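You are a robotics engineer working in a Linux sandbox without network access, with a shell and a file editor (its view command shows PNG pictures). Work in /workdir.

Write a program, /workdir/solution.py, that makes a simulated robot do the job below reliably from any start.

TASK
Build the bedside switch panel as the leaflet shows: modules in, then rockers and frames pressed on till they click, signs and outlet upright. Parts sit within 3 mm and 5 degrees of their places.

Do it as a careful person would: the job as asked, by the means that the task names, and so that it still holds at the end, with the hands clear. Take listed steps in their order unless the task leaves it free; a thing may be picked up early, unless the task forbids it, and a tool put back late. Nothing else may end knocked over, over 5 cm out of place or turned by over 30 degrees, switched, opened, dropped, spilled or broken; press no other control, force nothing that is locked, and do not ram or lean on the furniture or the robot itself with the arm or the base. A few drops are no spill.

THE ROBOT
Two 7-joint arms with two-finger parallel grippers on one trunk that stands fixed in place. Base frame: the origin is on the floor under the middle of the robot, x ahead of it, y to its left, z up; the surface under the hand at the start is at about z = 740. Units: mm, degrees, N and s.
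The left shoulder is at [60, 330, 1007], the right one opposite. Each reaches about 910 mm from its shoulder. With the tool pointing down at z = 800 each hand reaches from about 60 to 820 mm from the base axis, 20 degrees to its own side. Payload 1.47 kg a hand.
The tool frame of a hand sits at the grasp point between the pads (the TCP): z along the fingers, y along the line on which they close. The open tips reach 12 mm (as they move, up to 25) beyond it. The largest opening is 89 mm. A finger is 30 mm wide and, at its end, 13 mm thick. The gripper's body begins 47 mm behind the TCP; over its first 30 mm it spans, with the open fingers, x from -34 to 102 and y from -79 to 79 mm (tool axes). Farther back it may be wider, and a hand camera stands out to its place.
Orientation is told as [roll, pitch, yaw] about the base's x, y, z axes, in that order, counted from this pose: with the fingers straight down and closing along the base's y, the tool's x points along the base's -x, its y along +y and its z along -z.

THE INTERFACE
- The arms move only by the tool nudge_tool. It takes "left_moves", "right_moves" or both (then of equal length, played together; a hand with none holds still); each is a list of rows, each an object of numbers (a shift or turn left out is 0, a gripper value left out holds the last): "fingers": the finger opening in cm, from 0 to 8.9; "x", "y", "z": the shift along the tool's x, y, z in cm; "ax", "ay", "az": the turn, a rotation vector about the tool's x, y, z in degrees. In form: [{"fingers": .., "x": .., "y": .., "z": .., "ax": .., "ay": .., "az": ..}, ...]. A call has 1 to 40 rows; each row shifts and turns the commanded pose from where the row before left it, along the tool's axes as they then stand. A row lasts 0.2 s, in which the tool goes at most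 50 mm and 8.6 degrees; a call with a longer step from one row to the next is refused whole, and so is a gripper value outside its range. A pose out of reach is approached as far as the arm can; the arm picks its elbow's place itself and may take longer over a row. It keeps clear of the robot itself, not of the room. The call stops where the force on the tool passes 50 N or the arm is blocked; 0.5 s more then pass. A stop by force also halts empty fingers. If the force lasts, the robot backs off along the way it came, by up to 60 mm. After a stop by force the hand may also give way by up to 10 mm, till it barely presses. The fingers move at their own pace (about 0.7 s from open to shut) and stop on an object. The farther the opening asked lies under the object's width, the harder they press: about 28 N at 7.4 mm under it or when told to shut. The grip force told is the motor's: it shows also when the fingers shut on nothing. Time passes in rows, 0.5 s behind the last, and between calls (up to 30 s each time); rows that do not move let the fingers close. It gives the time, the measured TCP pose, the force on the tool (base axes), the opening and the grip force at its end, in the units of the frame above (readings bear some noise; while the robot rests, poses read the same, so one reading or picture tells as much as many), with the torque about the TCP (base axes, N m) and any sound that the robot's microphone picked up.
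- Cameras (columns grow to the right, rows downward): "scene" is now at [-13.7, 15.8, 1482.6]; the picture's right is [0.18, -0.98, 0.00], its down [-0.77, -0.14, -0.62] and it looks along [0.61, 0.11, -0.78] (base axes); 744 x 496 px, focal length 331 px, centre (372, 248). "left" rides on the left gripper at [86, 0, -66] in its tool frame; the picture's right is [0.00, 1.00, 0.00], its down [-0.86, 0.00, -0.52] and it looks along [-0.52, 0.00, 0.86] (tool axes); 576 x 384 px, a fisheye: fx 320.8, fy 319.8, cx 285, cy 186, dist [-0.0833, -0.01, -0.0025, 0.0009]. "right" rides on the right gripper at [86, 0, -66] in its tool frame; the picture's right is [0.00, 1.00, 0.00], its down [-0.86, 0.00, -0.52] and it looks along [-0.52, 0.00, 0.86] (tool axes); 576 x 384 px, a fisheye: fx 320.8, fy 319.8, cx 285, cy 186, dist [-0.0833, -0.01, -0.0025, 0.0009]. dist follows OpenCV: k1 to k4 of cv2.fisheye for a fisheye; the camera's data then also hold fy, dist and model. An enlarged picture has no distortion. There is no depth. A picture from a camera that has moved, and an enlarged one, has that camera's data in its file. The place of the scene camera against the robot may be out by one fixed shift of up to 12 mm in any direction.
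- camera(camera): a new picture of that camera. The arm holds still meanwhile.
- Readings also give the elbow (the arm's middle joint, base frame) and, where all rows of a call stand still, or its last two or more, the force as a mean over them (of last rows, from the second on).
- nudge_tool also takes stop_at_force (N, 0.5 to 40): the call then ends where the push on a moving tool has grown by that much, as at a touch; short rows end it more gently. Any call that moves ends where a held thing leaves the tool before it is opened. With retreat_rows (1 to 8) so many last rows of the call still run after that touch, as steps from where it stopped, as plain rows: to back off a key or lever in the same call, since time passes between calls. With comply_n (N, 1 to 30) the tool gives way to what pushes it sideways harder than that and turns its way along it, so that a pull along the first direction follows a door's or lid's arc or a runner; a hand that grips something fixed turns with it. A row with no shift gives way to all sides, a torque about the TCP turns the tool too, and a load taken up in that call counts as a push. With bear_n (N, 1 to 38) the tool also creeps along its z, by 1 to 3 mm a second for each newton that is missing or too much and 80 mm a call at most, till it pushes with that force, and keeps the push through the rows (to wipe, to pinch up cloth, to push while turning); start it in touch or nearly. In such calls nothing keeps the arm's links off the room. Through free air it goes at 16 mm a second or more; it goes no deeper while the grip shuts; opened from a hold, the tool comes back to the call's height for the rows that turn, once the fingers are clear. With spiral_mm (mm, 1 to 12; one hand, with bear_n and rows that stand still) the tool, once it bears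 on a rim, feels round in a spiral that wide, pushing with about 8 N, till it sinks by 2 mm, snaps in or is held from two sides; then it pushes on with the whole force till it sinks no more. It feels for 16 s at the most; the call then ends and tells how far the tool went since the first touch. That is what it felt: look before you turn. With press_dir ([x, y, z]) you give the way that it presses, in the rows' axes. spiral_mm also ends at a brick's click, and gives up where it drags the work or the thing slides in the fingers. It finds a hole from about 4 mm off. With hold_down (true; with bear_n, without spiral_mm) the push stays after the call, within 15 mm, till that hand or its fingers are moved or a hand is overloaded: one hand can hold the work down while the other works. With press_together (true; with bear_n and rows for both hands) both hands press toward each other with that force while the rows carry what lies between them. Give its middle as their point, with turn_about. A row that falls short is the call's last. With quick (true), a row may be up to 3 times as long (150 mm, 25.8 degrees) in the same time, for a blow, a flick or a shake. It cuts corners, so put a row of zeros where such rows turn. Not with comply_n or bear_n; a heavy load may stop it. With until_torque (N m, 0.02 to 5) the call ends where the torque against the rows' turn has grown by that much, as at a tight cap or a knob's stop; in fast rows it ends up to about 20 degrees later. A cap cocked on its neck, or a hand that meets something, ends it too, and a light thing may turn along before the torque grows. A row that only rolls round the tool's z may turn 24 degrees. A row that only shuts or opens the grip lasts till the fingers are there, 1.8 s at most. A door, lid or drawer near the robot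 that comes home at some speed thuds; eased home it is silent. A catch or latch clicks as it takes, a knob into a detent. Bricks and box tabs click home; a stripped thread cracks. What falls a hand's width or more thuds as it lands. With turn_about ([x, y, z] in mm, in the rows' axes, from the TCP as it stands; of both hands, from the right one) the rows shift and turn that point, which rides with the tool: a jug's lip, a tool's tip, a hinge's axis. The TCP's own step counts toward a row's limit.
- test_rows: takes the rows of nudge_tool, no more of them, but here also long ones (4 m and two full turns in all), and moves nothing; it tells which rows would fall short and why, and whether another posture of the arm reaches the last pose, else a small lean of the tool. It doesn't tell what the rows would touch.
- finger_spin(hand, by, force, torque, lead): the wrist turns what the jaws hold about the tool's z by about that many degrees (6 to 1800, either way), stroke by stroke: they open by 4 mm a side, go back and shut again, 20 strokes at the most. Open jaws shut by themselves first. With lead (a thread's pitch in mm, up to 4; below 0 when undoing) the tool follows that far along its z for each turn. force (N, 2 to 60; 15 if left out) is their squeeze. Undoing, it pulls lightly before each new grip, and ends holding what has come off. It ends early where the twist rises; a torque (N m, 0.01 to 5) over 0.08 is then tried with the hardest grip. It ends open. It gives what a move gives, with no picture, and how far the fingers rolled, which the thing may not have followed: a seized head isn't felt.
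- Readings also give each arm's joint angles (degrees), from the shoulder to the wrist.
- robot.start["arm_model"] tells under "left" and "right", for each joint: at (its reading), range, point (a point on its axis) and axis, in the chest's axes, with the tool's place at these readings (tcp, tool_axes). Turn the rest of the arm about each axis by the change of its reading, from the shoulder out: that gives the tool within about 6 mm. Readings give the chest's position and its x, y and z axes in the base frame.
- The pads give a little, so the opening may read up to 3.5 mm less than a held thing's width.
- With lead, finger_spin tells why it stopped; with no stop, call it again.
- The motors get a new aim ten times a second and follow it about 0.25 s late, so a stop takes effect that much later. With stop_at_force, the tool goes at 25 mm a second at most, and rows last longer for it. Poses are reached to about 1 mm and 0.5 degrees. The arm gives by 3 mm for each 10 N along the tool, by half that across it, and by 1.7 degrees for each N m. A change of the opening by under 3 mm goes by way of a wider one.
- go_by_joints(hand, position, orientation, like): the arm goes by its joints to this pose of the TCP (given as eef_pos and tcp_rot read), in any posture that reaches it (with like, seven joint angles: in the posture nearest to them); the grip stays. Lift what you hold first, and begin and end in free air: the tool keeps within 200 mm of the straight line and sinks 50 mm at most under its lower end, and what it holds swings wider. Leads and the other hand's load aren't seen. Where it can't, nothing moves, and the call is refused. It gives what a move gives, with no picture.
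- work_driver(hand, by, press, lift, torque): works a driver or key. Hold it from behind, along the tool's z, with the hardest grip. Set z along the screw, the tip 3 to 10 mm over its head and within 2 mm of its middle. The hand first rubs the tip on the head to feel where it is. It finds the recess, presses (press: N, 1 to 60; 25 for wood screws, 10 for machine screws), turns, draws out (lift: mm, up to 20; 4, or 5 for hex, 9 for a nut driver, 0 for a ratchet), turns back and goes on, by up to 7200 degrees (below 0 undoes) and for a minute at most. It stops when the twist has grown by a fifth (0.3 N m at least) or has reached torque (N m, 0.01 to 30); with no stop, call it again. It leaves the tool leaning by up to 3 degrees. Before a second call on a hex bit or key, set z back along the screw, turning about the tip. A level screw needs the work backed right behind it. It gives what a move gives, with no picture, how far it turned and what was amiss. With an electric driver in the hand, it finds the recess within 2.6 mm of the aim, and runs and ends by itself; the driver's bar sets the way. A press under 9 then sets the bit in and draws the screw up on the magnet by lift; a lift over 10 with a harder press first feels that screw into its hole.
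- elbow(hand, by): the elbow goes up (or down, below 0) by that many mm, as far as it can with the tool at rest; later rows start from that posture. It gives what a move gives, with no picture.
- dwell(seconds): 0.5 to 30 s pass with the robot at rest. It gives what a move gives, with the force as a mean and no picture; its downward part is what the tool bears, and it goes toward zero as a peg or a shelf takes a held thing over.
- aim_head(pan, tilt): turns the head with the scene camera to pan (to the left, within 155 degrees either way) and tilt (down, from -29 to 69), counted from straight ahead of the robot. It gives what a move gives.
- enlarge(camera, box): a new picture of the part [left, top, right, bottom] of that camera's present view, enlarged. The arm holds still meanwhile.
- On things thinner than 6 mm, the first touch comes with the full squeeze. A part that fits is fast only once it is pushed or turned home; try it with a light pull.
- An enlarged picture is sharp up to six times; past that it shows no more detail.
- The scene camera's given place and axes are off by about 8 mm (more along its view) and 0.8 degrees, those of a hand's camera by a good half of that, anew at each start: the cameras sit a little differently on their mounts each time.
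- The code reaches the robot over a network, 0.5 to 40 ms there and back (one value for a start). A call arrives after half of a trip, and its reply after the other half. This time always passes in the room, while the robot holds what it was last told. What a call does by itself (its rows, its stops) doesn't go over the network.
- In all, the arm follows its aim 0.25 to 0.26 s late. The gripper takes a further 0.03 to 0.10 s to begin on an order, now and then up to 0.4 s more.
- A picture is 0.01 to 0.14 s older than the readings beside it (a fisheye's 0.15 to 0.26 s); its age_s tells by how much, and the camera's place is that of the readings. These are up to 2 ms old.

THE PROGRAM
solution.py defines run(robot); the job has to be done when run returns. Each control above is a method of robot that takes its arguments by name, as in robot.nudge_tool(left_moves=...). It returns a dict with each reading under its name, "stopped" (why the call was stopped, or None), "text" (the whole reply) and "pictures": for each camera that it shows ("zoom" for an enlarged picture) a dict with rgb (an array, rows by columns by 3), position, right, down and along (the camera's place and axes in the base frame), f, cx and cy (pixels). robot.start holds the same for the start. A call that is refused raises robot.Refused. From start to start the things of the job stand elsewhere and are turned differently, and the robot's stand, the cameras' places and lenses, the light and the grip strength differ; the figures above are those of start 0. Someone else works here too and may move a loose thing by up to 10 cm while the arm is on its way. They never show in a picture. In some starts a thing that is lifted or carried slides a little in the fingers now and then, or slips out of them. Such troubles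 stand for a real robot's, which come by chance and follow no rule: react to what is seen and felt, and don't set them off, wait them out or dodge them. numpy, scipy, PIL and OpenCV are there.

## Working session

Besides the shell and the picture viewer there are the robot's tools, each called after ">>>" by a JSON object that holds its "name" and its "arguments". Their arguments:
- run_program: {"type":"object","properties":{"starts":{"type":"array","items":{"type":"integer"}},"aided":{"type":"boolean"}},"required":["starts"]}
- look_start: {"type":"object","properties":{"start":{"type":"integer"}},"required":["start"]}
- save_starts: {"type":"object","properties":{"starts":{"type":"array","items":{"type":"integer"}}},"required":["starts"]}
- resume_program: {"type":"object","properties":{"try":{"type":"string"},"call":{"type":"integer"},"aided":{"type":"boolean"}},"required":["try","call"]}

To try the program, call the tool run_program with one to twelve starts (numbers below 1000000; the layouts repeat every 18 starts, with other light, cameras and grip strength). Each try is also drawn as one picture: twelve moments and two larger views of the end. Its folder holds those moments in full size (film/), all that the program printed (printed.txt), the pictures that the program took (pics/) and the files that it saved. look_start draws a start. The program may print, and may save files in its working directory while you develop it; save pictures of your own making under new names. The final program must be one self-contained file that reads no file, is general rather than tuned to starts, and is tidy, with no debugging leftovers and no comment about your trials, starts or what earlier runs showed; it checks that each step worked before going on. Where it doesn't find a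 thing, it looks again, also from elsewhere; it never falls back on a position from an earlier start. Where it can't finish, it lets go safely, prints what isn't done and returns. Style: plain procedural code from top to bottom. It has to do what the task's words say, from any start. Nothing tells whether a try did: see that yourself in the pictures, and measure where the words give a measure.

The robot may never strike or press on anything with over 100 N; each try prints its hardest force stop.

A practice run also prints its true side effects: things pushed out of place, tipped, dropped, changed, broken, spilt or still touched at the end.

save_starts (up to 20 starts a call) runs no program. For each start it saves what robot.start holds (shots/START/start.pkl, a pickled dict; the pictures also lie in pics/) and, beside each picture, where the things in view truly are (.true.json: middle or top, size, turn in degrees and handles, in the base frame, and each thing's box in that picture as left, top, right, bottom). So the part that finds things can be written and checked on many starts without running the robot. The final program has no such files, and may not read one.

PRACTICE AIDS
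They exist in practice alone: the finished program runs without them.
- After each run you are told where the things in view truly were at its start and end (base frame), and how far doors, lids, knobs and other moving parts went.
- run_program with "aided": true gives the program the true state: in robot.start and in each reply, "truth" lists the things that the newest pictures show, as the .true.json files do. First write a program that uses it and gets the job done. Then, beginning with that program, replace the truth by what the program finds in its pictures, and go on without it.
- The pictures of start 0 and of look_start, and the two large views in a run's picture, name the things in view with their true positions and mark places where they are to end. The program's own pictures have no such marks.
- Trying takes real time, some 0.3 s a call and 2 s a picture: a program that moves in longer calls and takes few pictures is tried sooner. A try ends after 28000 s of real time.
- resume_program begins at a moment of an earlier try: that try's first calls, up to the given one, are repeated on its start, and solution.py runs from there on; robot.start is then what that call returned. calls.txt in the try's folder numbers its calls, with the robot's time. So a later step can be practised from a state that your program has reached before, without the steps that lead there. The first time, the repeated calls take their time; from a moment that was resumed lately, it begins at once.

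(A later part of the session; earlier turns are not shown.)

>>> {"name": "run_program", "arguments": {"starts": [108,109,110,111,112,113,114,115,116,117,118,119]}}

```text
start 108: the program ran to its end; ended at 1108 s after 823 calls; force stops 0; side effects: none; picture: runs/032_start108/film.png
truly, at the start (base frame, mm): wide switch module middle [550.0, 354.0, 767.0], turned 79.0 degrees; wide switch module middle [548.0, -15.0, 767.0], turned -90.0 degrees; wide switch module middle [685.0, 423.0, 763.0], turned 149.0 degrees; wide switch module middle [706.0, 84.0, 755.0], turned -178.0 degrees; narrow switch module middle [706.0, 346.0, 749.0], turned 37.0 degrees; narrow switch module middle [530.0, 120.0, 767.0], turned -90.0 degrees; narrow switch module middle [445.0, 557.0, 752.0], turned 100.0 degrees; outlet module middle [548.0, -93.0, 768.0], turned -90.0 degrees; wide rocker middle [668.0, -156.0, 754.0], turned -98.0 degrees; wide rocker middle [628.0, 280.0, 754.0], turned -90.0 degrees; wide rocker middle [660.0, -102.0, 754.0], turned -109.0 degrees; wide rocker middle [642.0, 216.0, 754.0], turned -135.0 degrees; narrow rocker middle [620.0, 397.0, 754.0], turned 164.0 degrees; narrow rocker middle [618.0, 144.0, 754.0], turned -124.0 degrees; narrow rocker middle [543.0, 72.0, 754.0], turned 127.0 degrees; cover frame middle [425.0, 425.0, 756.0], turned -90.0 degrees
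truly, at the end (base frame, mm): wide switch module middle [431.0, 259.0, 773.0], turned 90.0 degrees; wide switch module middle [431.0, 170.0, 773.0], turned -90.0 degrees; wide switch module middle [430.0, 289.0, 773.0], turned 90.0 degrees; wide switch module middle [431.0, 200.0, 773.0], turned 89.0 degrees; narrow switch module middle [430.0, 96.0, 773.0], turned 90.0 degrees; narrow switch module middle [430.0, 76.0, 773.0], turned -90.0 degrees; narrow switch module middle [430.0, 116.0, 773.0], turned -91.0 degrees; outlet module middle [430.0, 6.0, 774.0], turned -90.0 degrees; wide rocker middle [430.0, 289.0, 790.0], turned -90.0 degrees; wide rocker middle [431.0, 259.0, 790.0], turned -90.0 degrees; wide rocker middle [431.0, 200.0, 790.0], turned -90.0 degrees; wide rocker middle [431.0, 170.0, 790.0], turned -90.0 degrees; narrow rocker middle [430.0, 116.0, 790.0], turned -89.0 degrees; narrow rocker middle [430.0, 96.0, 790.0], turned -90.0 degrees; narrow rocker middle [430.0, 76.0, 790.0], turned -90.0 degrees; cover frame middle [431.0, 184.0, 784.0], turned -90.0 degrees
The panel is built.
real 2096 cpu 205; bear6; take failed wide module; bear6; bear6; spiral; bear6

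start 109: the program ran to its end; ended at 933 s after 695 calls; force stops 0; side effects: none; picture: runs/032_start109/film.png
truly, at the start (base frame, mm): wide switch module middle [763.0, 354.0, 757.0], turned -74.0 degrees; wide switch module middle [696.0, -160.0, 767.0], turned -144.0 degrees; wide switch module middle [440.0, 322.0, 767.0], turned -92.0 degrees; wide switch module middle [705.0, 146.0, 767.0], turned 85.0 degrees; narrow switch module middle [642.0, 125.0, 767.0], turned 28.0 degrees; narrow switch module middle [522.0, 332.0, 767.0], turned -116.0 degrees; narrow switch module middle [388.0, 50.0, 757.0], turned -8.0 degrees; outlet module middle [598.0, -143.0, 768.0], turned -90.0 degrees; wide rocker middle [725.0, 8.0, 752.0], turned -90.0 degrees; wide rocker middle [692.0, 331.0, 754.0], turned -145.0 degrees; wide rocker middle [805.0, -189.0, 744.0], turned 154.0 degrees; wide rocker middle [604.0, 192.0, 754.0], turned 75.0 degrees; narrow rocker middle [542.0, 386.0, 754.0], turned -108.0 degrees; narrow rocker middle [607.0, 50.0, 754.0], turned -103.0 degrees; narrow rocker middle [732.0, 67.0, 751.0], turned 115.0 degrees; cover frame middle [435.0, 440.0, 756.0], turned -160.0 degrees
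truly, at the end (base frame, mm): wide switch module middle [480.0, 238.0, 773.0], turned -90.0 degrees; wide switch module middle [481.0, 120.0, 773.0], turned -90.0 degrees; wide switch module middle [480.0, 208.0, 773.0], turned -90.0 degrees; wide switch module middle [481.0, 150.0, 773.0], turned 90.0 degrees; narrow switch module middle [480.0, 45.0, 773.0], turned -90.0 degrees; narrow switch module middle [480.0, 65.0, 773.0], turned -90.0 degrees; narrow switch module middle [480.0, 25.0, 773.0], turned 90.0 degrees; outlet module middle [480.0, -43.0, 774.0], turned -90.0 degrees; wide rocker middle [480.0, 238.0, 790.0], turned -90.0 degrees; wide rocker middle [480.0, 208.0, 790.0], turned -90.0 degrees; wide rocker middle [481.0, 150.0, 790.0], turned -90.0 degrees; wide rocker middle [481.0, 120.0, 790.0], turned -90.0 degrees; narrow rocker middle [480.0, 65.0, 790.0], turned -90.0 degrees; narrow rocker middle [480.0, 45.0, 790.0], turned -90.0 degrees; narrow rocker middle [480.0, 25.0, 790.0], turned -90.0 degrees; cover frame middle [480.0, 223.0, 784.0], turned 90.0 degrees
The panel is built.
real 1791 cpu 178; take failed narrow module; bear6; bear6; spiral; bear6; spir

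start 110: the program did not end by itself; ended at 71 s after 52 calls; force stops 0; side effects: none; picture: runs/032_start110/film.png
truly, at the start (base frame, mm): wide switch module middle [591.0, 131.0, 757.0], turned 173.0 degrees; wide switch module middle [430.0, -196.0, 767.0], turned 77.0 degrees; wide switch module middle [398.0, 239.0, 767.0], turned -103.0 degrees; wide switch module middle [561.0, -54.0, 767.0], turned 131.0 degrees; narrow switch module middle [344.0, 357.0, 753.0], turned -76.0 degrees; narrow switch module middle [476.0, -71.0, 767.0], turned -173.0 degrees; narrow switch module middle [418.0, 92.0, 767.0], turned 178.0 degrees; outlet module middle [591.0, -385.0, 764.0], turned 23.0 degrees; wide rocker middle [434.0, -144.0, 754.0], turned -80.0 degrees; wide rocker middle [477.0, 141.0, 754.0], turned -49.0 degrees; wide rocker middle [524.0, -161.0, 754.0], turned 73.0 degrees; wide rocker middle [495.0, 22.0, 754.0], turned 151.0 degrees; narrow rocker middle [561.0, 297.0, 754.0], turned -16.0 degrees; narrow rocker middle [514.0, -355.0, 754.0], turned 43.0 degrees; narrow rocker middle [447.0, -284.0, 754.0], turned 41.0 degrees; cover frame middle [284.0, 222.0, 756.0], turned 179.0 degrees
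truly, at the end (base frame, mm): wide switch module middle [591.0, 131.0, 757.0], turned 173.0 degrees; wide switch module middle [430.0, -196.0, 767.0], turned 77.0 degrees; wide switch module middle [398.0, 239.0, 767.0], turned -103.0 degrees; wide switch module middle [561.0, -54.0, 767.0], turned 131.0 degrees; narrow switch module middle [344.0, 357.0, 753.0], turned -76.0 degrees; narrow switch module middle [476.0, -71.0, 767.0], turned -173.0 degrees; narrow switch module middle [418.0, 92.0, 767.0], turned 178.0 degrees; outlet module middle [591.0, -385.0, 764.0], turned 23.0 degrees; wide rocker middle [434.0, -144.0, 754.0], turned -80.0 degrees; wide rocker middle [477.0, 141.0, 754.0], turned -49.0 degrees; wide rocker middle [524.0, -161.0, 754.0], turned 73.0 degrees; wide rocker middle [495.0, 22.0, 754.0], turned 151.0 degrees; narrow rocker middle [561.0, 297.0, 754.0], turned -16.0 degrees; narrow rocker middle [514.0, -355.0, 754.0], turned 43.0 degrees; narrow rocker middle [447.0, -284.0, 754.0], turned 41.0 degrees; cover frame middle [284.0, 222.0, 756.0], turned 179.0 degrees

start 111: the program ran to its end; ended at 787 s after 607 calls; force stops 0; side effects: none; picture: runs/032_start111/film.png
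truly, at the start (base frame, mm): wide switch module middle [548.0, 132.0, 767.0], turned -90.0 degrees; wide switch module middle [689.0, -60.0, 757.0], turned 169.0 degrees; wide switch module middle [534.0, 349.0, 767.0], turned 88.0 degrees; wide switch module middle [548.0, 2.0, 767.0], turned -90.0 degrees; narrow switch module middle [612.0, 271.0, 767.0], turned 88.0 degrees; narrow switch module middle [562.0, 55.0, 767.0], turned 173.0 degrees; narrow switch module middle [548.0, 202.0, 767.0], turned -90.0 degrees; outlet module middle [403.0, -285.0, 768.0], turned -77.0 degrees; wide rocker middle [639.0, -52.0, 754.0], turned -9.0 degrees; wide rocker middle [624.0, 315.0, 754.0], turned -88.0 degrees; wide rocker middle [522.0, -64.0, 754.0], turned 179.0 degrees; wide rocker middle [663.0, 151.0, 754.0], turned -11.0 degrees; narrow rocker middle [434.0, 451.0, 754.0], turned 81.0 degrees; narrow rocker middle [651.0, -249.0, 754.0], turned 20.0 degrees; narrow rocker middle [644.0, 27.0, 754.0], turned -173.0 degrees; cover frame middle [425.0, 375.0, 756.0], turned -90.0 degrees
truly, at the end (base frame, mm): wide switch module middle [430.0, 208.0, 773.0], turned -90.0 degrees; wide switch module middle [430.0, 119.0, 773.0], turned -90.0 degrees; wide switch module middle [430.0, 238.0, 773.0], turned 90.0 degrees; wide switch module middle [430.0, 149.0, 773.0], turned -90.0 degrees; narrow switch module middle [430.0, 65.0, 773.0], turned 90.0 degrees; narrow switch module middle [430.0, 25.0, 773.0], turned 91.0 degrees; narrow switch module middle [430.0, 45.0, 773.0], turned -91.0 degrees; outlet module middle [430.0, -44.0, 774.0], turned -90.0 degrees; wide rocker middle [430.0, 238.0, 790.0], turned -90.0 degrees; wide rocker middle [430.0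, 208.0, 790.0], turned -90.0 degrees; wide rocker middle [430.0, 149.0, 790.0], turned -90.0 degrees; wide rocker middle [430.0, 119.0, 790.0], turned -90.0 degrees; narrow rocker middle [430.0, 65.0, 790.0], turned -90.0 degrees; narrow rocker middle [430.0, 45.0, 790.0], turned -91.0 degrees; narrow rocker middle [430.0, 25.0, 790.0], turned -91.0 degrees; cover frame middle [430.0, 134.0, 784.0], turned -90.0 degrees
The panel is built.
real 1525 cpu 150; refused left [376.3 174.4 865.6] y-26 u[ 51 -25 -82]; bear6

start 112: the program did not end by itself; ended at 72 s after 52 calls; force stops 0; side effects: none; picture: runs/032_start112/film.png
truly, at the start (base frame, mm): wide switch module middle [432.0, -28.0, 767.0], turned 115.0 degrees; wide switch module middle [516.0, -319.0, 767.0], turned 107.0 degrees; wide switch module middle [521.0, 94.0, 767.0], turned 29.0 degrees; wide switch module middle [525.0, -140.0, 767.0], turned -5.0 degrees; narrow switch module middle [448.0, 117.0, 767.0], turned -90.0 degrees; narrow switch module middle [456.0, -162.0, 767.0], turned -2.0 degrees; narrow switch module middle [587.0, 251.0, 762.0], turned 55.0 degrees; outlet module middle [487.0, -246.0, 768.0], turned -108.0 degrees; wide rocker middle [286.0, -300.0, 754.0], turned 9.0 degrees; wide rocker middle [446.0, 53.0, 754.0], turned 73.0 degrees; wide rocker middle [589.0, -333.0, 750.0], turned -54.0 degrees; wide rocker middle [572.0, 18.0, 753.0], turned 33.0 degrees; narrow rocker middle [412.0, 202.0, 754.0], turned 103.0 degrees; narrow rocker middle [579.0, -419.0, 749.0], turned 180.0 degrees; narrow rocker middle [582.0, -186.0, 751.0], turned -117.0 degrees; cover frame middle [293.0, 246.0, 756.0], turned 42.0 degrees
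truly, at the end (base frame, mm): wide switch module middle [432.0, -28.0, 767.0], turned 115.0 degrees; wide switch module middle [516.0, -319.0, 767.0], turned 107.0 degrees; wide switch module middle [521.0, 94.0, 767.0], turned 29.0 degrees; wide switch module middle [525.0, -140.0, 767.0], turned -5.0 degrees; narrow switch module middle [448.0, 117.0, 767.0], turned -90.0 degrees; narrow switch module middle [456.0, -162.0, 767.0], turned -2.0 degrees; narrow switch module middle [587.0, 251.0, 762.0], turned 55.0 degrees; outlet module middle [487.0, -246.0, 768.0], turned -108.0 degrees; wide rocker middle [286.0, -300.0, 754.0], turned 9.0 degrees; wide rocker middle [446.0, 53.0, 754.0], turned 73.0 degrees; wide rocker middle [589.0, -333.0, 750.0], turned -54.0 degrees; wide rocker middle [572.0, 18.0, 753.0], turned 33.0 degrees; narrow rocker middle [412.0, 202.0, 754.0], turned 103.0 degrees; narrow rocker middle [579.0, -419.0, 749.0], turned 180.0 degrees; narrow rocker middle [582.0, -186.0, 751.0], turned -117.0 degrees; cover frame middle [293.0, 246.0, 756.0], turned 42.0 degrees

start 113: the program ran to its end; ended at 984 s after 738 calls; force stops 0; side effects: none; picture: runs/032_start113/film.png
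truly, at the start (base frame, mm): wide switch module middle [448.0, 132.0, 767.0], turned -90.0 degrees; wide switch module middle [563.0, -276.0, 767.0], turned 11.0 degrees; wide switch module middle [566.0, 271.0, 767.0], turned -165.0 degrees; wide switch module middle [454.0, 196.0, 767.0], turned 38.0 degrees; narrow switch module middle [482.0, 287.0, 767.0], turned -170.0 degrees; narrow switch module middle [545.0, 175.0, 767.0], turned -120.0 degrees; narrow switch module middle [237.0, 111.0, 757.0], turned 16.0 degrees; outlet module middle [455.0, -102.0, 768.0], turned 113.0 degrees; wide rocker middle [558.0, -25.0, 754.0], turned -146.0 degrees; wide rocker middle [568.0, 35.0, 754.0], turned 83.0 degrees; wide rocker middle [577.0, -97.0, 752.0], turned 124.0 degrees; wide rocker middle [605.0, 144.0, 744.0], turned -6.0 degrees; narrow rocker middle [565.0, 400.0, 754.0], turned -56.0 degrees; narrow rocker middle [638.0, -177.0, 744.0], turned 142.0 degrees; narrow rocker middle [534.0, -203.0, 754.0], turned -80.0 degrees; cover frame middle [325.0, 436.0, 756.0], turned -75.0 degrees
truly, at the end (base frame, mm): wide switch module middle [330.0, 150.0, 773.0], turned -90.0 degrees; wide switch module middle [330.0, 120.0, 773.0], turned 90.0 degrees; wide switch module middle [330.0, 239.0, 773.0], turned -91.0 degrees; wide switch module middle [330.0, 209.0, 773.0], turned -90.0 degrees; narrow switch module middle [330.0, 66.0, 773.0], turned 90.0 degrees; narrow switch module middle [330.0, 46.0, 773.0], turned -90.0 degrees; narrow switch module middle [330.0, 25.0, 773.0], turned 90.0 degrees; outlet module middle [329.0, -43.0, 774.0], turned -90.0 degrees; wide rocker middle [330.0, 239.0, 790.0], turned -91.0 degrees; wide rocker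 middle [330.0, 209.0, 790.0], turned -91.0 degrees; wide rocker middle [330.0, 150.0, 790.0], turned -90.0 degrees; wide rocker middle [330.0, 120.0, 790.0], turned -90.0 degrees; narrow rocker middle [330.0, 66.0, 790.0], turned -90.0 degrees; narrow rocker middle [330.0, 46.0, 790.0], turned -90.0 degrees; narrow rocker middle [330.0, 25.0, 790.0], turned -89.0 degrees; cover frame middle [330.0, 224.0, 784.0], turned -90.0 degrees
Slipped out of the fingers: green rocker
The panel is built.
real 1881 cpu 191; refused left [277.4 186.3 866.5] y-33 u[ 48 -32 -82]; left h

start 114: the program ran to its end; ended at 1006 s after 775 calls; force stops 0; side effects: none; picture: runs/032_start114/film.png
truly, at the start (base frame, mm): wide switch module middle [519.0, 11.0, 767.0], turned 54.0 degrees; wide switch module middle [522.0, -182.0, 767.0], turned 110.0 degrees; wide switch module middle [548.0, 275.0, 767.0], turned -23.0 degrees; wide switch module middle [459.0, -182.0, 767.0], turned 6.0 degrees; narrow switch module middle [419.0, 75.0, 767.0], turned -12.0 degrees; narrow switch module middle [589.0, -123.0, 762.0], turned 94.0 degrees; narrow switch module middle [448.0, 7.0, 767.0], turned 176.0 degrees; outlet module middle [448.0, -293.0, 768.0], turned -90.0 degrees; wide rocker middle [518.0, -66.0, 754.0], turned 66.0 degrees; wide rocker middle [528.0, 80.0, 754.0], turned -90.0 degrees; wide rocker middle [594.0, -277.0, 744.0], turned 175.0 degrees; wide rocker middle [591.0, 42.0, 744.0], turned -178.0 degrees; narrow rocker middle [619.0, 206.0, 744.0], turned -31.0 degrees; narrow rocker middle [563.0, -388.0, 754.0], turned 126.0 degrees; narrow rocker middle [586.0, -32.0, 744.0], turned -16.0 degrees; cover frame middle [285.0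, 219.0, 756.0], turned -18.0 degrees
truly, at the end (base frame, mm): wide switch module middle [331.0, 58.0, 773.0], turned 90.0 degrees; wide switch module middle [330.0, -31.0, 773.0], turned 90.0 degrees; wide switch module middle [331.0, 88.0, 773.0], turned -90.0 degrees; wide switch module middle [330.0, 0.0, 773.0], turned -90.0 degrees; narrow switch module middle [330.0, -84.0, 773.0], turned 90.0 degrees; narrow switch module middle [330.0, -124.0, 773.0], turned 90.0 degrees; narrow switch module middle [331.0, -104.0, 773.0], turned -90.0 degrees; outlet module middle [330.0, -193.0, 774.0], turned -90.0 degrees; wide rocker middle [331.0, 88.0, 790.0], turned -90.0 degrees; wide rocker middle [331.0, 58.0, 790.0], turned -90.0 degrees; wide rocker middle [330.0, 0.0, 790.0], turned -90.0 degrees; wide rocker middle [330.0, -31.0, 790.0], turned -90.0 degrees; narrow rocker middle [330.0, -84.0, 790.0], turned -90.0 degrees; narrow rocker middle [331.0, -104.0, 790.0], turned -90.0 degrees; narrow rocker middle [330.0, -124.0, 790.0], turned -90.0 degrees; cover frame middle [330.0, -15.0, 784.0], turned -90.0 degrees
The panel is built.
real 1954 cpu 177; refused right [ 279.4 -155.   870.4] y39 u[ 45  36 -82]; rig

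start 115: the program ran to its end; ended at 913 s after 683 calls; force stops 0; side effects: none; picture: runs/032_start115/film.png
truly, at the start (base frame, mm): wide switch module middle [642.0, 152.0, 767.0], turned -107.0 degrees; wide switch module middle [548.0, -65.0, 767.0], turned -90.0 degrees; wide switch module middle [548.0, 332.0, 767.0], turned -90.0 degrees; wide switch module middle [548.0, 2.0, 767.0], turned -90.0 degrees; narrow switch module middle [668.0, 444.0, 767.0], turned -8.0 degrees; narrow switch module middle [561.0, 78.0, 767.0], turned -62.0 degrees; narrow switch module middle [335.0, 160.0, 757.0], turned 172.0 degrees; outlet module middle [652.0, -65.0, 768.0], turned 176.0 degrees; wide rocker middle [645.0, 45.0, 754.0], turned -105.0 degrees; wide rocker middle [539.0, 221.0, 754.0], turned -106.0 degrees; wide rocker middle [660.0, -7.0, 754.0], turned -97.0 degrees; wide rocker middle [652.0, 214.0, 754.0], turned 79.0 degrees; narrow rocker middle [389.0, 461.0, 754.0], turned -23.0 degrees; narrow rocker middle [674.0, -191.0, 753.0], turned 92.0 degrees; narrow rocker middle [666.0, 374.0, 754.0], turned -133.0 degrees; cover frame middle [425.0, 375.0, 756.0], turned -90.0 degrees
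truly, at the end (base frame, mm): wide switch module middle [430.0, 208.0, 773.0], turned -90.0 degrees; wide switch module middle [430.0, 119.0, 773.0], turned -90.0 degrees; wide switch module middle [430.0, 238.0, 773.0], turned -90.0 degrees; wide switch module middle [430.0, 149.0, 773.0], turned -90.0 degrees; narrow switch module middle [431.0, 65.0, 773.0], turned -90.0 degrees; narrow switch module middle [430.0, 25.0, 773.0], turned -90.0 degrees; narrow switch module middle [430.0, 45.0, 773.0], turned 90.0 degrees; outlet module middle [430.0, -44.0, 774.0], turned -90.0 degrees; wide rocker middle [430.0, 238.0, 790.0], turned -90.0 degrees; wide rocker middle [430.0, 208.0, 790.0], turned -90.0 degrees; wide rocker middle [430.0, 149.0, 790.0], turned -90.0 degrees; wide rocker middle [430.0, 119.0, 790.0], turned -90.0 degrees; narrow rocker middle [431.0, 65.0, 790.0], turned -90.0 degrees; narrow rocker middle [430.0, 45.0, 790.0], turned -90.0 degrees; narrow rocker middle [430.0, 25.0, 790.0], turned -89.0 degrees; cover frame middle [430.0, 134.0, 784.0], turned -90.0 degrees
The panel is built.
real 1817 cpu 210; refused left [374.7 177.6 870.8] y-26 u[ 52 -25 -82]; stock

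start 116: the program did not end by itself; ended at 75 s after 52 calls; force stops 0; side effects: none; picture: runs/032_start116/film.png
truly, at the start (base frame, mm): wide switch module middle [448.0, 132.0, 767.0], turned -90.0 degrees; wide switch module middle [448.0, -65.0, 767.0], turned -90.0 degrees; wide switch module middle [464.0, 241.0, 767.0], turned -148.0 degrees; wide switch module middle [509.0, 37.0, 767.0], turned -83.0 degrees; narrow switch module middle [551.0, 358.0, 767.0], turned 29.0 degrees; narrow switch module middle [534.0, -23.0, 767.0], turned -143.0 degrees; narrow switch module middle [594.0, 17.0, 757.0], turned 5.0 degrees; outlet module middle [377.0, -296.0, 768.0], turned -126.0 degrees; wide rocker middle [449.0, -122.0, 754.0], turned 165.0 degrees; wide rocker middle [449.0, 60.0, 754.0], turned -176.0 degrees; wide rocker middle [521.0, -306.0, 752.0], turned 59.0 degrees; wide rocker middle [568.0, 165.0, 754.0], turned 41.0 degrees; narrow rocker middle [488.0, 314.0, 754.0], turned -106.0 degrees; narrow rocker middle [604.0, -180.0, 744.0], turned 60.0 degrees; narrow rocker middle [528.0, 90.0, 754.0], turned -90.0 degrees; cover frame middle [320.0, 400.0, 756.0], turned -54.0 degrees
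truly, at the end (base frame, mm): wide switch module middle [448.0, 132.0, 767.0], turned -90.0 degrees; wide switch module middle [448.0, -65.0, 767.0], turned -90.0 degrees; wide switch module middle [464.0, 241.0, 767.0], turned -148.0 degrees; wide switch module middle [509.0, 37.0, 767.0], turned -83.0 degrees; narrow switch module middle [551.0, 358.0, 767.0], turned 29.0 degrees; narrow switch module middle [534.0, -23.0, 767.0], turned -143.0 degrees; narrow switch module middle [594.0, 17.0, 757.0], turned 5.0 degrees; outlet module middle [377.0, -296.0, 768.0], turned -126.0 degrees; wide rocker middle [449.0, -122.0, 754.0], turned 165.0 degrees; wide rocker middle [449.0, 60.0, 754.0], turned -176.0 degrees; wide rocker middle [521.0, -306.0, 752.0], turned 59.0 degrees; wide rocker middle [568.0, 165.0, 754.0], turned 41.0 degrees; narrow rocker middle [488.0, 314.0, 754.0], turned -106.0 degrees; narrow rocker middle [604.0, -180.0, 744.0], turned 60.0 degrees; narrow rocker middle [528.0, 90.0, 754.0], turned -90.0 degrees; cover frame middle [320.0, 400.0, 756.0], turned -54.0 degrees

start 117: the program ran to its end; ended at 939 s after 717 calls; force stops 0; side effects: none; picture: runs/032_start117/film.png
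truly, at the start (base frame, mm): wide switch module middle [502.0, -84.0, 767.0], turned -157.0 degrees; wide switch module middle [614.0, -12.0, 767.0], turned -147.0 degrees; wide switch module middle [433.0, 435.0, 767.0], turned -115.0 degrees; wide switch module middle [498.0, 52.0, 767.0], turned -90.0 degrees; narrow switch module middle [660.0, 444.0, 749.0], turned -27.0 degrees; narrow switch module middle [536.0, 123.0, 767.0], turned -64.0 degrees; narrow switch module middle [658.0, 351.0, 749.0], turned 176.0 degrees; outlet module middle [394.0, -244.0, 768.0], turned -40.0 degrees; wide rocker middle [612.0, 82.0, 754.0], turned 130.0 degrees; wide rocker middle [616.0, 286.0, 754.0], turned 19.0 degrees; wide rocker middle [568.0, -92.0, 754.0], turned 39.0 degrees; wide rocker middle [525.0, 201.0, 754.0], turned -112.0 degrees; narrow rocker middle [543.0, 393.0, 754.0], turned -71.0 degrees; narrow rocker middle [635.0, -139.0, 744.0], turned -177.0 degrees; narrow rocker middle [607.0, 154.0, 754.0], turned -40.0 degrees; cover frame middle [339.0, 461.0, 756.0], turned 82.0 degrees
truly, at the end (base frame, mm): wide switch module middle [380.0, 169.0, 773.0], turned -90.0 degrees; wide switch module middle [380.0, 199.0, 773.0], turned -90.0 degrees; wide switch module middle [380.0, 288.0, 773.0], turned -90.0 degrees; wide switch module middle [380.0, 258.0, 773.0], turned -90.0 degrees; narrow switch module middle [380.0, 115.0, 773.0], turned -90.0 degrees; narrow switch module middle [380.0, 75.0, 773.0], turned -90.0 degrees; narrow switch module middle [380.0, 95.0, 773.0], turned 90.0 degrees; outlet module middle [380.0, 7.0, 774.0], turned -90.0 degrees; wide rocker middle [380.0, 288.0, 790.0], turned -90.0 degrees; wide rocker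 middle [380.0, 258.0, 790.0], turned -90.0 degrees; wide rocker middle [380.0, 199.0, 790.0], turned -90.0 degrees; wide rocker middle [380.0, 169.0, 790.0], turned -90.0 degrees; narrow rocker middle [380.0, 115.0, 790.0], turned -90.0 degrees; narrow rocker middle [380.0, 95.0, 790.0], turned -90.0 degrees; narrow rocker middle [380.0, 75.0, 790.0], turned -90.0 degrees; cover frame middle [380.0, 184.0, 784.0], turned 90.0 degrees
The panel is built.
real 1805 cpu 173; refused left [322.2 223.4 874.7] y-22 u[ 53 -22 -82]; left h

start 118: the program ran to its end; ended at 876 s after 660 calls; force stops 0; side effects: none; picture: runs/032_start118/film.png
truly, at the start (base frame, mm): wide switch module middle [548.0, 132.0, 767.0], turned -90.0 degrees; wide switch module middle [548.0, -65.0, 767.0], turned -90.0 degrees; wide switch module middle [667.0, 360.0, 767.0], turned 9.0 degrees; wide switch module middle [557.0, 19.0, 767.0], turned -2.0 degrees; narrow switch module middle [639.0, 106.0, 767.0], turned -4.0 degrees; narrow switch module middle [548.0, 67.0, 767.0], turned -90.0 degrees; narrow switch module middle [548.0, 202.0, 767.0], turned -90.0 degrees; outlet module middle [633.0, -151.0, 768.0], turned -8.0 degrees; wide rocker middle [664.0, 16.0, 754.0], turned -2.0 degrees; wide rocker middle [697.0, 130.0, 744.0], turned 176.0 degrees; wide rocker middle [682.0, -231.0, 751.0], turned 119.0 degrees; wide rocker middle [621.0, 198.0, 754.0], turned -115.0 degrees; narrow rocker middle [666.0, 273.0, 754.0], turned 100.0 degrees; narrow rocker middle [642.0, -76.0, 754.0], turned -44.0 degrees; narrow rocker middle [594.0, 319.0, 754.0], turned -65.0 degrees; cover frame middle [451.0, 416.0, 756.0], turned 162.0 degrees
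truly, at the end (base frame, mm): wide switch module middle [430.0, 209.0, 773.0], turned -90.0 degrees; wide switch module middle [430.0, 119.0, 773.0], turned -90.0 degrees; wide switch module middle [430.0, 239.0, 773.0], turned -90.0 degrees; wide switch module middle [430.0, 149.0, 773.0], turned 90.0 degrees; narrow switch module middle [430.0, 46.0, 773.0], turned -90.0 degrees; narrow switch module middle [430.0, 25.0, 773.0], turned -89.0 degrees; narrow switch module middle [429.0, 66.0, 773.0], turned -91.0 degrees; outlet module middle [430.0, -43.0, 774.0], turned -90.0 degrees; wide rocker middle [430.0, 239.0, 790.0], turned -90.0 degrees; wide rocker middle [430.0, 209.0, 790.0], turned -90.0 degrees; wide rocker middle [430.0, 149.0, 790.0], turned -90.0 degrees; wide rocker middle [430.0, 119.0, 790.0], turned -90.0 degrees; narrow rocker middle [429.0, 66.0, 790.0], turned -89.0 degrees; narrow rocker middle [430.0, 46.0, 790.0], turned -90.0 degrees; narrow rocker middle [430.0, 25.0, 790.0], turned -90.0 degrees; cover frame middle [430.0, 135.0, 784.0], turned 90.0 degrees
The panel is built.
real 1717 cpu 195; refused left [368.7 177.8 866.9] y-26 u[ 51 -25 -82]; bear6;

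start 119: the program ran to its end; ended at 1054 s after 785 calls; force stops 0; side effects: none; picture: runs/032_start119/film.png
truly, at the start (base frame, mm): wide switch module middle [606.0, 134.0, 767.0], turned 157.0 degrees; wide switch module middle [758.0, 14.0, 755.0], turned -159.0 degrees; wide switch module middle [581.0, 348.0, 767.0], turned 99.0 degrees; wide switch module middle [663.0, 270.0, 767.0], turned 137.0 degrees; narrow switch module middle [648.0, 372.0, 767.0], turned -179.0 degrees; narrow switch module middle [583.0, 56.0, 767.0], turned 140.0 degrees; narrow switch module middle [738.0, 466.0, 762.0], turned 115.0 degrees; outlet module middle [594.0, -33.0, 768.0], turned 145.0 degrees; wide rocker middle [727.0, 78.0, 752.0], turned 18.0 degrees; wide rocker middle [589.0, 251.0, 754.0], turned 131.0 degrees; wide rocker middle [735.0, -186.0, 750.0], turned -85.0 degrees; wide rocker middle [708.0, 152.0, 754.0], turned -5.0 degrees; narrow rocker middle [731.0, 342.0, 749.0], turned -7.0 degrees; narrow rocker middle [713.0, -108.0, 754.0], turned 92.0 degrees; narrow rocker middle [675.0, 34.0, 754.0], turned 171.0 degrees; cover frame middle [500.0, 462.0, 756.0], turned -36.0 degrees
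truly, at the end (base frame, mm): wide switch module middle [480.0, 200.0, 773.0], turned 90.0 degrees; wide switch module middle [480.0, 170.0, 773.0], turned 90.0 degrees; wide switch module middle [480.0, 289.0, 773.0], turned 90.0 degrees; wide switch module middle [480.0, 259.0, 773.0], turned 89.0 degrees; narrow switch module middle [481.0, 95.0, 773.0], turned 90.0 degrees; narrow switch module middle [481.0, 75.0, 773.0], turned 90.0 degrees; narrow switch module middle [481.0, 115.0, 773.0], turned 90.0 degrees; outlet module middle [480.0, 7.0, 774.0], turned -90.0 degrees; wide rocker middle [480.0, 289.0, 790.0], turned -90.0 degrees; wide rocker middle [480.0, 259.0, 790.0], turned -90.0 degrees; wide rocker middle [480.0, 200.0, 790.0], turned -90.0 degrees; wide rocker middle [480.0, 170.0, 790.0], turned -90.0 degrees; narrow rocker middle [481.0, 115.0, 790.0], turned -90.0 degrees; narrow rocker middle [481.0, 95.0, 790.0], turned -90.0 degrees; narrow rocker middle [481.0, 75.0, 790.0], turned -90.0 degrees; cover frame middle [480.0, 185.0, 784.0], turned -90.0 degrees
The panel is built.
real 2049 cpu 199; stock v 9 missing ['narrow module']; stock v 10 missing [];
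```

```bash
cd /workdir; for r in 110 112 116; do echo == $r; ls -la --time-style=full-iso runs/032_start$r | head -20; cat runs/032_start$r/printed.txt; tail -5 runs/032_start$r/log.txt | cut -c1-250; tail -3 runs/032_start$r/calls.txt | cut -c1-200; done; free -m; nproc; dmesg 2>/dev/null | tail -5; cat /sys/fs/cgroup/memory.max /sys/fs/cgroup/memory.peak /sys/fs/cgroup/memory.events 2>/dev/null; df -h /workdir /tmp
```

```text
== 110
total 1744
drwxr-xr-x  6 agent agent    4096 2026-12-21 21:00:19.532100347 +0000 .
drwxr-xr-x 91 agent agent    4096 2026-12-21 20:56:13.476091866 +0000 ..
drwxr-xr-x  2 agent agent    4096 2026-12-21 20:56:17.173158107 +0000 __pycache__
-rw-r--r--  1 agent agent     998 1970-01-01 00:00:00.000000000 +0000 calls.txt
drwxr-xr-x  2 agent agent    4096 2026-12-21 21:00:18.924100326 +0000 film
-rw-r--r--  1 agent agent 1644063 1970-01-01 00:00:00.000000000 +0000 film.png
-rw-r--r--  1 agent agent     402 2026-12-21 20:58:30.892096602 +0000 log.txt
drwxr-xr-x  2 agent agent    4096 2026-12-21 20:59:08.270733714 +0000 pics
-rw-r--r--  1 agent agent       0 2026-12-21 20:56:14.748059654 +0000 printed.txt
-rw-r--r--  1 agent agent   98612 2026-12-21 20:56:16.784091980 +0000 sol_used.py
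-rw-r--r--  1 agent agent      66 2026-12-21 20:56:13.297300472 +0000 solution.py
drwxr-xr-x  2 agent agent    4096 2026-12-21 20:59:08.884097912 +0000 v
   9.5 c13 head view 1
  49.4 c38 NOTE refused right [ 280.2 -158.3  868.9] y38 u[ 45  35 -82]
  52.5 c39     nudge_tool ["right hand out of reach, approached as far as the arm can: row 5 (row 5: the arm would meet the robot's body; short by 6.0 mm and 8.0 degrees)"] F [0.6, -0.2, 0.1] op 88.9
  52.5 c39 NOTE right hand out of reach, approached as far as the arm can: row 5 (row 5: the arm would mee
49 67.3 s go_by_joints
50 68.9 s go_by_joints
51 70.9 s go_by_joints
== 112
total 1736
drwxr-xr-x  6 agent agent    4096 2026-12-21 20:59:57.452099586 +0000 .
drwxr-xr-x 91 agent agent    4096 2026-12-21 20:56:13.476091866 +0000 ..
drwxr-xr-x  2 agent agent    4096 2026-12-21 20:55:40.798059495 +0000 __pycache__
-rw-r--r--  1 agent agent    1004 1970-01-01 00:00:00.000000000 +0000 calls.txt
drwxr-xr-x  2 agent agent    4096 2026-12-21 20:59:56.836099564 +0000 film
-rw-r--r--  1 agent agent 1635831 1970-01-01 00:00:00.000000000 +0000 film.png
-rw-r--r--  1 agent agent     403 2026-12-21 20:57:49.224095166 +0000 log.txt
drwxr-xr-x  2 agent agent    4096 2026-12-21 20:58:21.930976131 +0000 pics
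-rw-r--r--  1 agent agent       0 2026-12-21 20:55:38.376090657 +0000 printed.txt
-rw-r--r--  1 agent agent   98612 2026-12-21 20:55:40.421291427 +0000 sol_used.py
-rw-r--r--  1 agent agent      66 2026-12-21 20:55:36.931880441 +0000 solution.py
drwxr-xr-x  2 agent agent    4096 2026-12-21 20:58:22.380096309 +0000 v
   9.7 c13 head view 1
  51.1 c38 NOTE refused right [ 278.1 -151.5  874.7] y39 u[ 44  36 -82]
  54.3 c39     nudge_tool ["right hand out of reach, approached as far as the arm can: row 5 (row 5: the arm would meet the robot's body; short by 6.0 mm and 8.0 degrees)"] F [-0.7, -0.6, 0.8] op 88.8
  54.3 c39 NOTE right hand out of reach, approached as far as the arm can: row 5 (row 5: the arm would mee
49 68.8 s go_by_joints
50 70.4 s go_by_joints
51 71.7 s go_by_joints
== 116
total 1688
drwxr-xr-x  6 agent agent    4096 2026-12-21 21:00:07.844099944 +0000 .
drwxr-xr-x 91 agent agent    4096 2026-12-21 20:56:13.476091866 +0000 ..
drwxr-xr-x  2 agent agent    4096 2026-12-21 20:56:17.501446972 +0000 __pycache__
-rw-r--r--  1 agent agent    1002 1970-01-01 00:00:00.000000000 +0000 calls.txt
drwxr-xr-x  2 agent agent    4096 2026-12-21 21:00:07.712099939 +0000 film
-rw-r--r--  1 agent agent 1585778 1970-01-01 00:00:00.000000000 +0000 film.png
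-rw-r--r--  1 agent agent     399 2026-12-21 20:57:22.872094258 +0000 log.txt
drwxr-xr-x  2 agent agent    4096 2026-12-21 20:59:03.653458338 +0000 pics
-rw-r--r--  1 agent agent       0 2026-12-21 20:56:14.984091918 +0000 printed.txt
-rw-r--r--  1 agent agent   98612 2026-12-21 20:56:17.048714938 +0000 sol_used.py
-rw-r--r--  1 agent agent      66 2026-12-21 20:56:13.516211514 +0000 solution.py
drwxr-xr-x  2 agent agent    4096 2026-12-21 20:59:04.264097753 +0000 v
   9.5 c13 head view 1
  22.3 c19 NOTE refused left [276.7 184.4 862.6] y-34 u[ 48 -32 -82]
  25.4 c20     nudge_tool ["left hand out of reach, approached as far as the arm can: row 4 (row 4: the arm would meet the robot's body; short by 6.0 mm and 8.0 degrees)"] F [0.1, -0.2, -0.1] op 88.8
  25.4 c20 NOTE left hand out of reach, approached as far as the arm can: row 4 (row 4: the arm would meet
49 71.1 s go_by_joints
50 72.8 s go_by_joints
51 74.5 s go_by_joints
               total        used        free      shared  buff/cache   available
Mem:            3987         357        3308          13         550        3629
Swap:              0           0           0
2
Filesystem      Size  Used Avail Use% Mounted on
/dev/vda        252G  5.0G   77G   7% /
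/dev/vda        252G  5.0G   77G   7% /
```

```bash
cd /workdir; cat dev/t6.py; grep -n "MAP_SCALE" src/*.py; python3 -c "import numpy,cv2,scipy;print(numpy.__version__,cv2.__version__,scipy.__version__)"
```

```text
from tools import *
import sol
cv2.setNumThreads(1)
ALL=['wide module']*4+['narrow module']*3+['outlet']+[c+' rocker' for c in 'red green blue orange yellow yellow purple'.split()]+['frame']*4
def one(s):
    v,job=prepared(s)
    try: job.leaflet=pickle.load(open(f'/tmp/leaf{s}.pkl','rb'))
    except Exception: job.leaflet=find_leaflet(v,job.mat)[0]; pickle.dump(job.leaflet,open(f'/tmp/leaf{s}.pkl','wb'))
    v.screens=[(job.panel,[PANEL_BODY])]
    sol.TRACE.clear(); t=time.time(); job.phantoms=[]; job.done=[]; F=survey(job,v,ALL)[0]; t=time.time()-t
    pickle.dump((F,job),open(f'/tmp/found{s}.pkl','wb'))
    T=truth(s); C=np.array([moved(p.at,SHAPES[p.kind].middle) for p in F]); TC=np.array([x['centre'] for x in T])
    D=TC[:,None]-C[None]; j=length(D).argmin(1); off=np.median(D[np.arange(len(T)),j],0)*[1,1,0]; D=D-off; j=length(D).argmin(1)
    msg=[]; ims=[]; v.screens=[]
    for i,x in enumerate(T):
        p=F[j[i]]; e=D[i,j[i]]; tilt=angle_between(p.at[:3,2],Z); w=SHAPES[p.kind].handles[0][0][1,0]*2
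        if length(e)>3.5 or abs(tilt-x['tilt'])>8 or abs(w-x['size'][0])>2:
            c=TC[i]-off; a=from_above(v,c,45,2.5); im=rgb(a); lab='none'
            near=[q for _,_,_,q in sol.TRACE if hasattr(q,'at') and length(moved(q.at,SHAPES[q.kind].middle)-c)<30]
            if near:
                q=max(near,key=lambda q:q.worth); draw(im,a,SHAPES[q.kind],q.at,r=.7); lab=f'{q.kind[:8]} q{q.quality:.2f} t{angle_between(q.at[:3,2],Z):.0f}'
            im=np.ascontiguousarray(np.rot90(im)); cv2.putText(im,f"{s} {x['name'][:6]} t{x['tilt']} e{length(e):.0f}",(2,12),0,.45,(0,255,255),1); cv2.putText(im,lab,(2,220),0,.45,(0,255,255),1); ims.append(im)
    rej=[(round(float(p.quality),2),round(float(p.agreement),2)) for k,_,_,p in sol.TRACE if not any(p is f for f in F)]
    a=from_above(v,job.mat[:3,3]+Z*10,(235,490),1); im=rgb(a)
    for p in F: draw(im,a,SHAPES[p.kind],p.at,r=.6)
    save(f'f{s}.png',np.rot90(im))
    return f"{s}:n={len(F)} {t:.0f}s q{min(p.quality for p in F):.2f} rej{len(rej)} {sorted(set(r for r in rej if r[0]>.22),reverse=True)} bad{len(ims)}",ims
if __name__=='__main__':
    from multiprocessing import Pool
    S=list(map(int,sys.argv[1:])) or list(range(18))+[18,23,30]
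    R=list(Pool(2).imap(one,S)); print(' | '.join(r for r,_ in R)); ims=sum([i for _,i in R],[])
    if ims: save('m.png',grid(ims,8))
src/03_vision.py:6:MAP_SCALE = 1.5
src/03_vision.py:49:def from_above(view, middle, reach, scale=MAP_SCALE):
src/04_find.py:52:                              minLineLength=105 * MAP_SCALE, maxLineGap=2)
src/04_find.py:123:    steps = round(reach * MAP_SCALE / 2)
src/04_find.py:131:        results.append((totals.max(), shifted(at, np.array([column - steps, steps - row, 0]) * 2 / MAP_SCALE)))
src/04_find.py:353:    busy = ramp(cv2.blur(crests / np.float32(255), (67, 67)) * MAP_SCALE, 0.03, 0.06)
2.3.5 4.12.0 1.16.1
```

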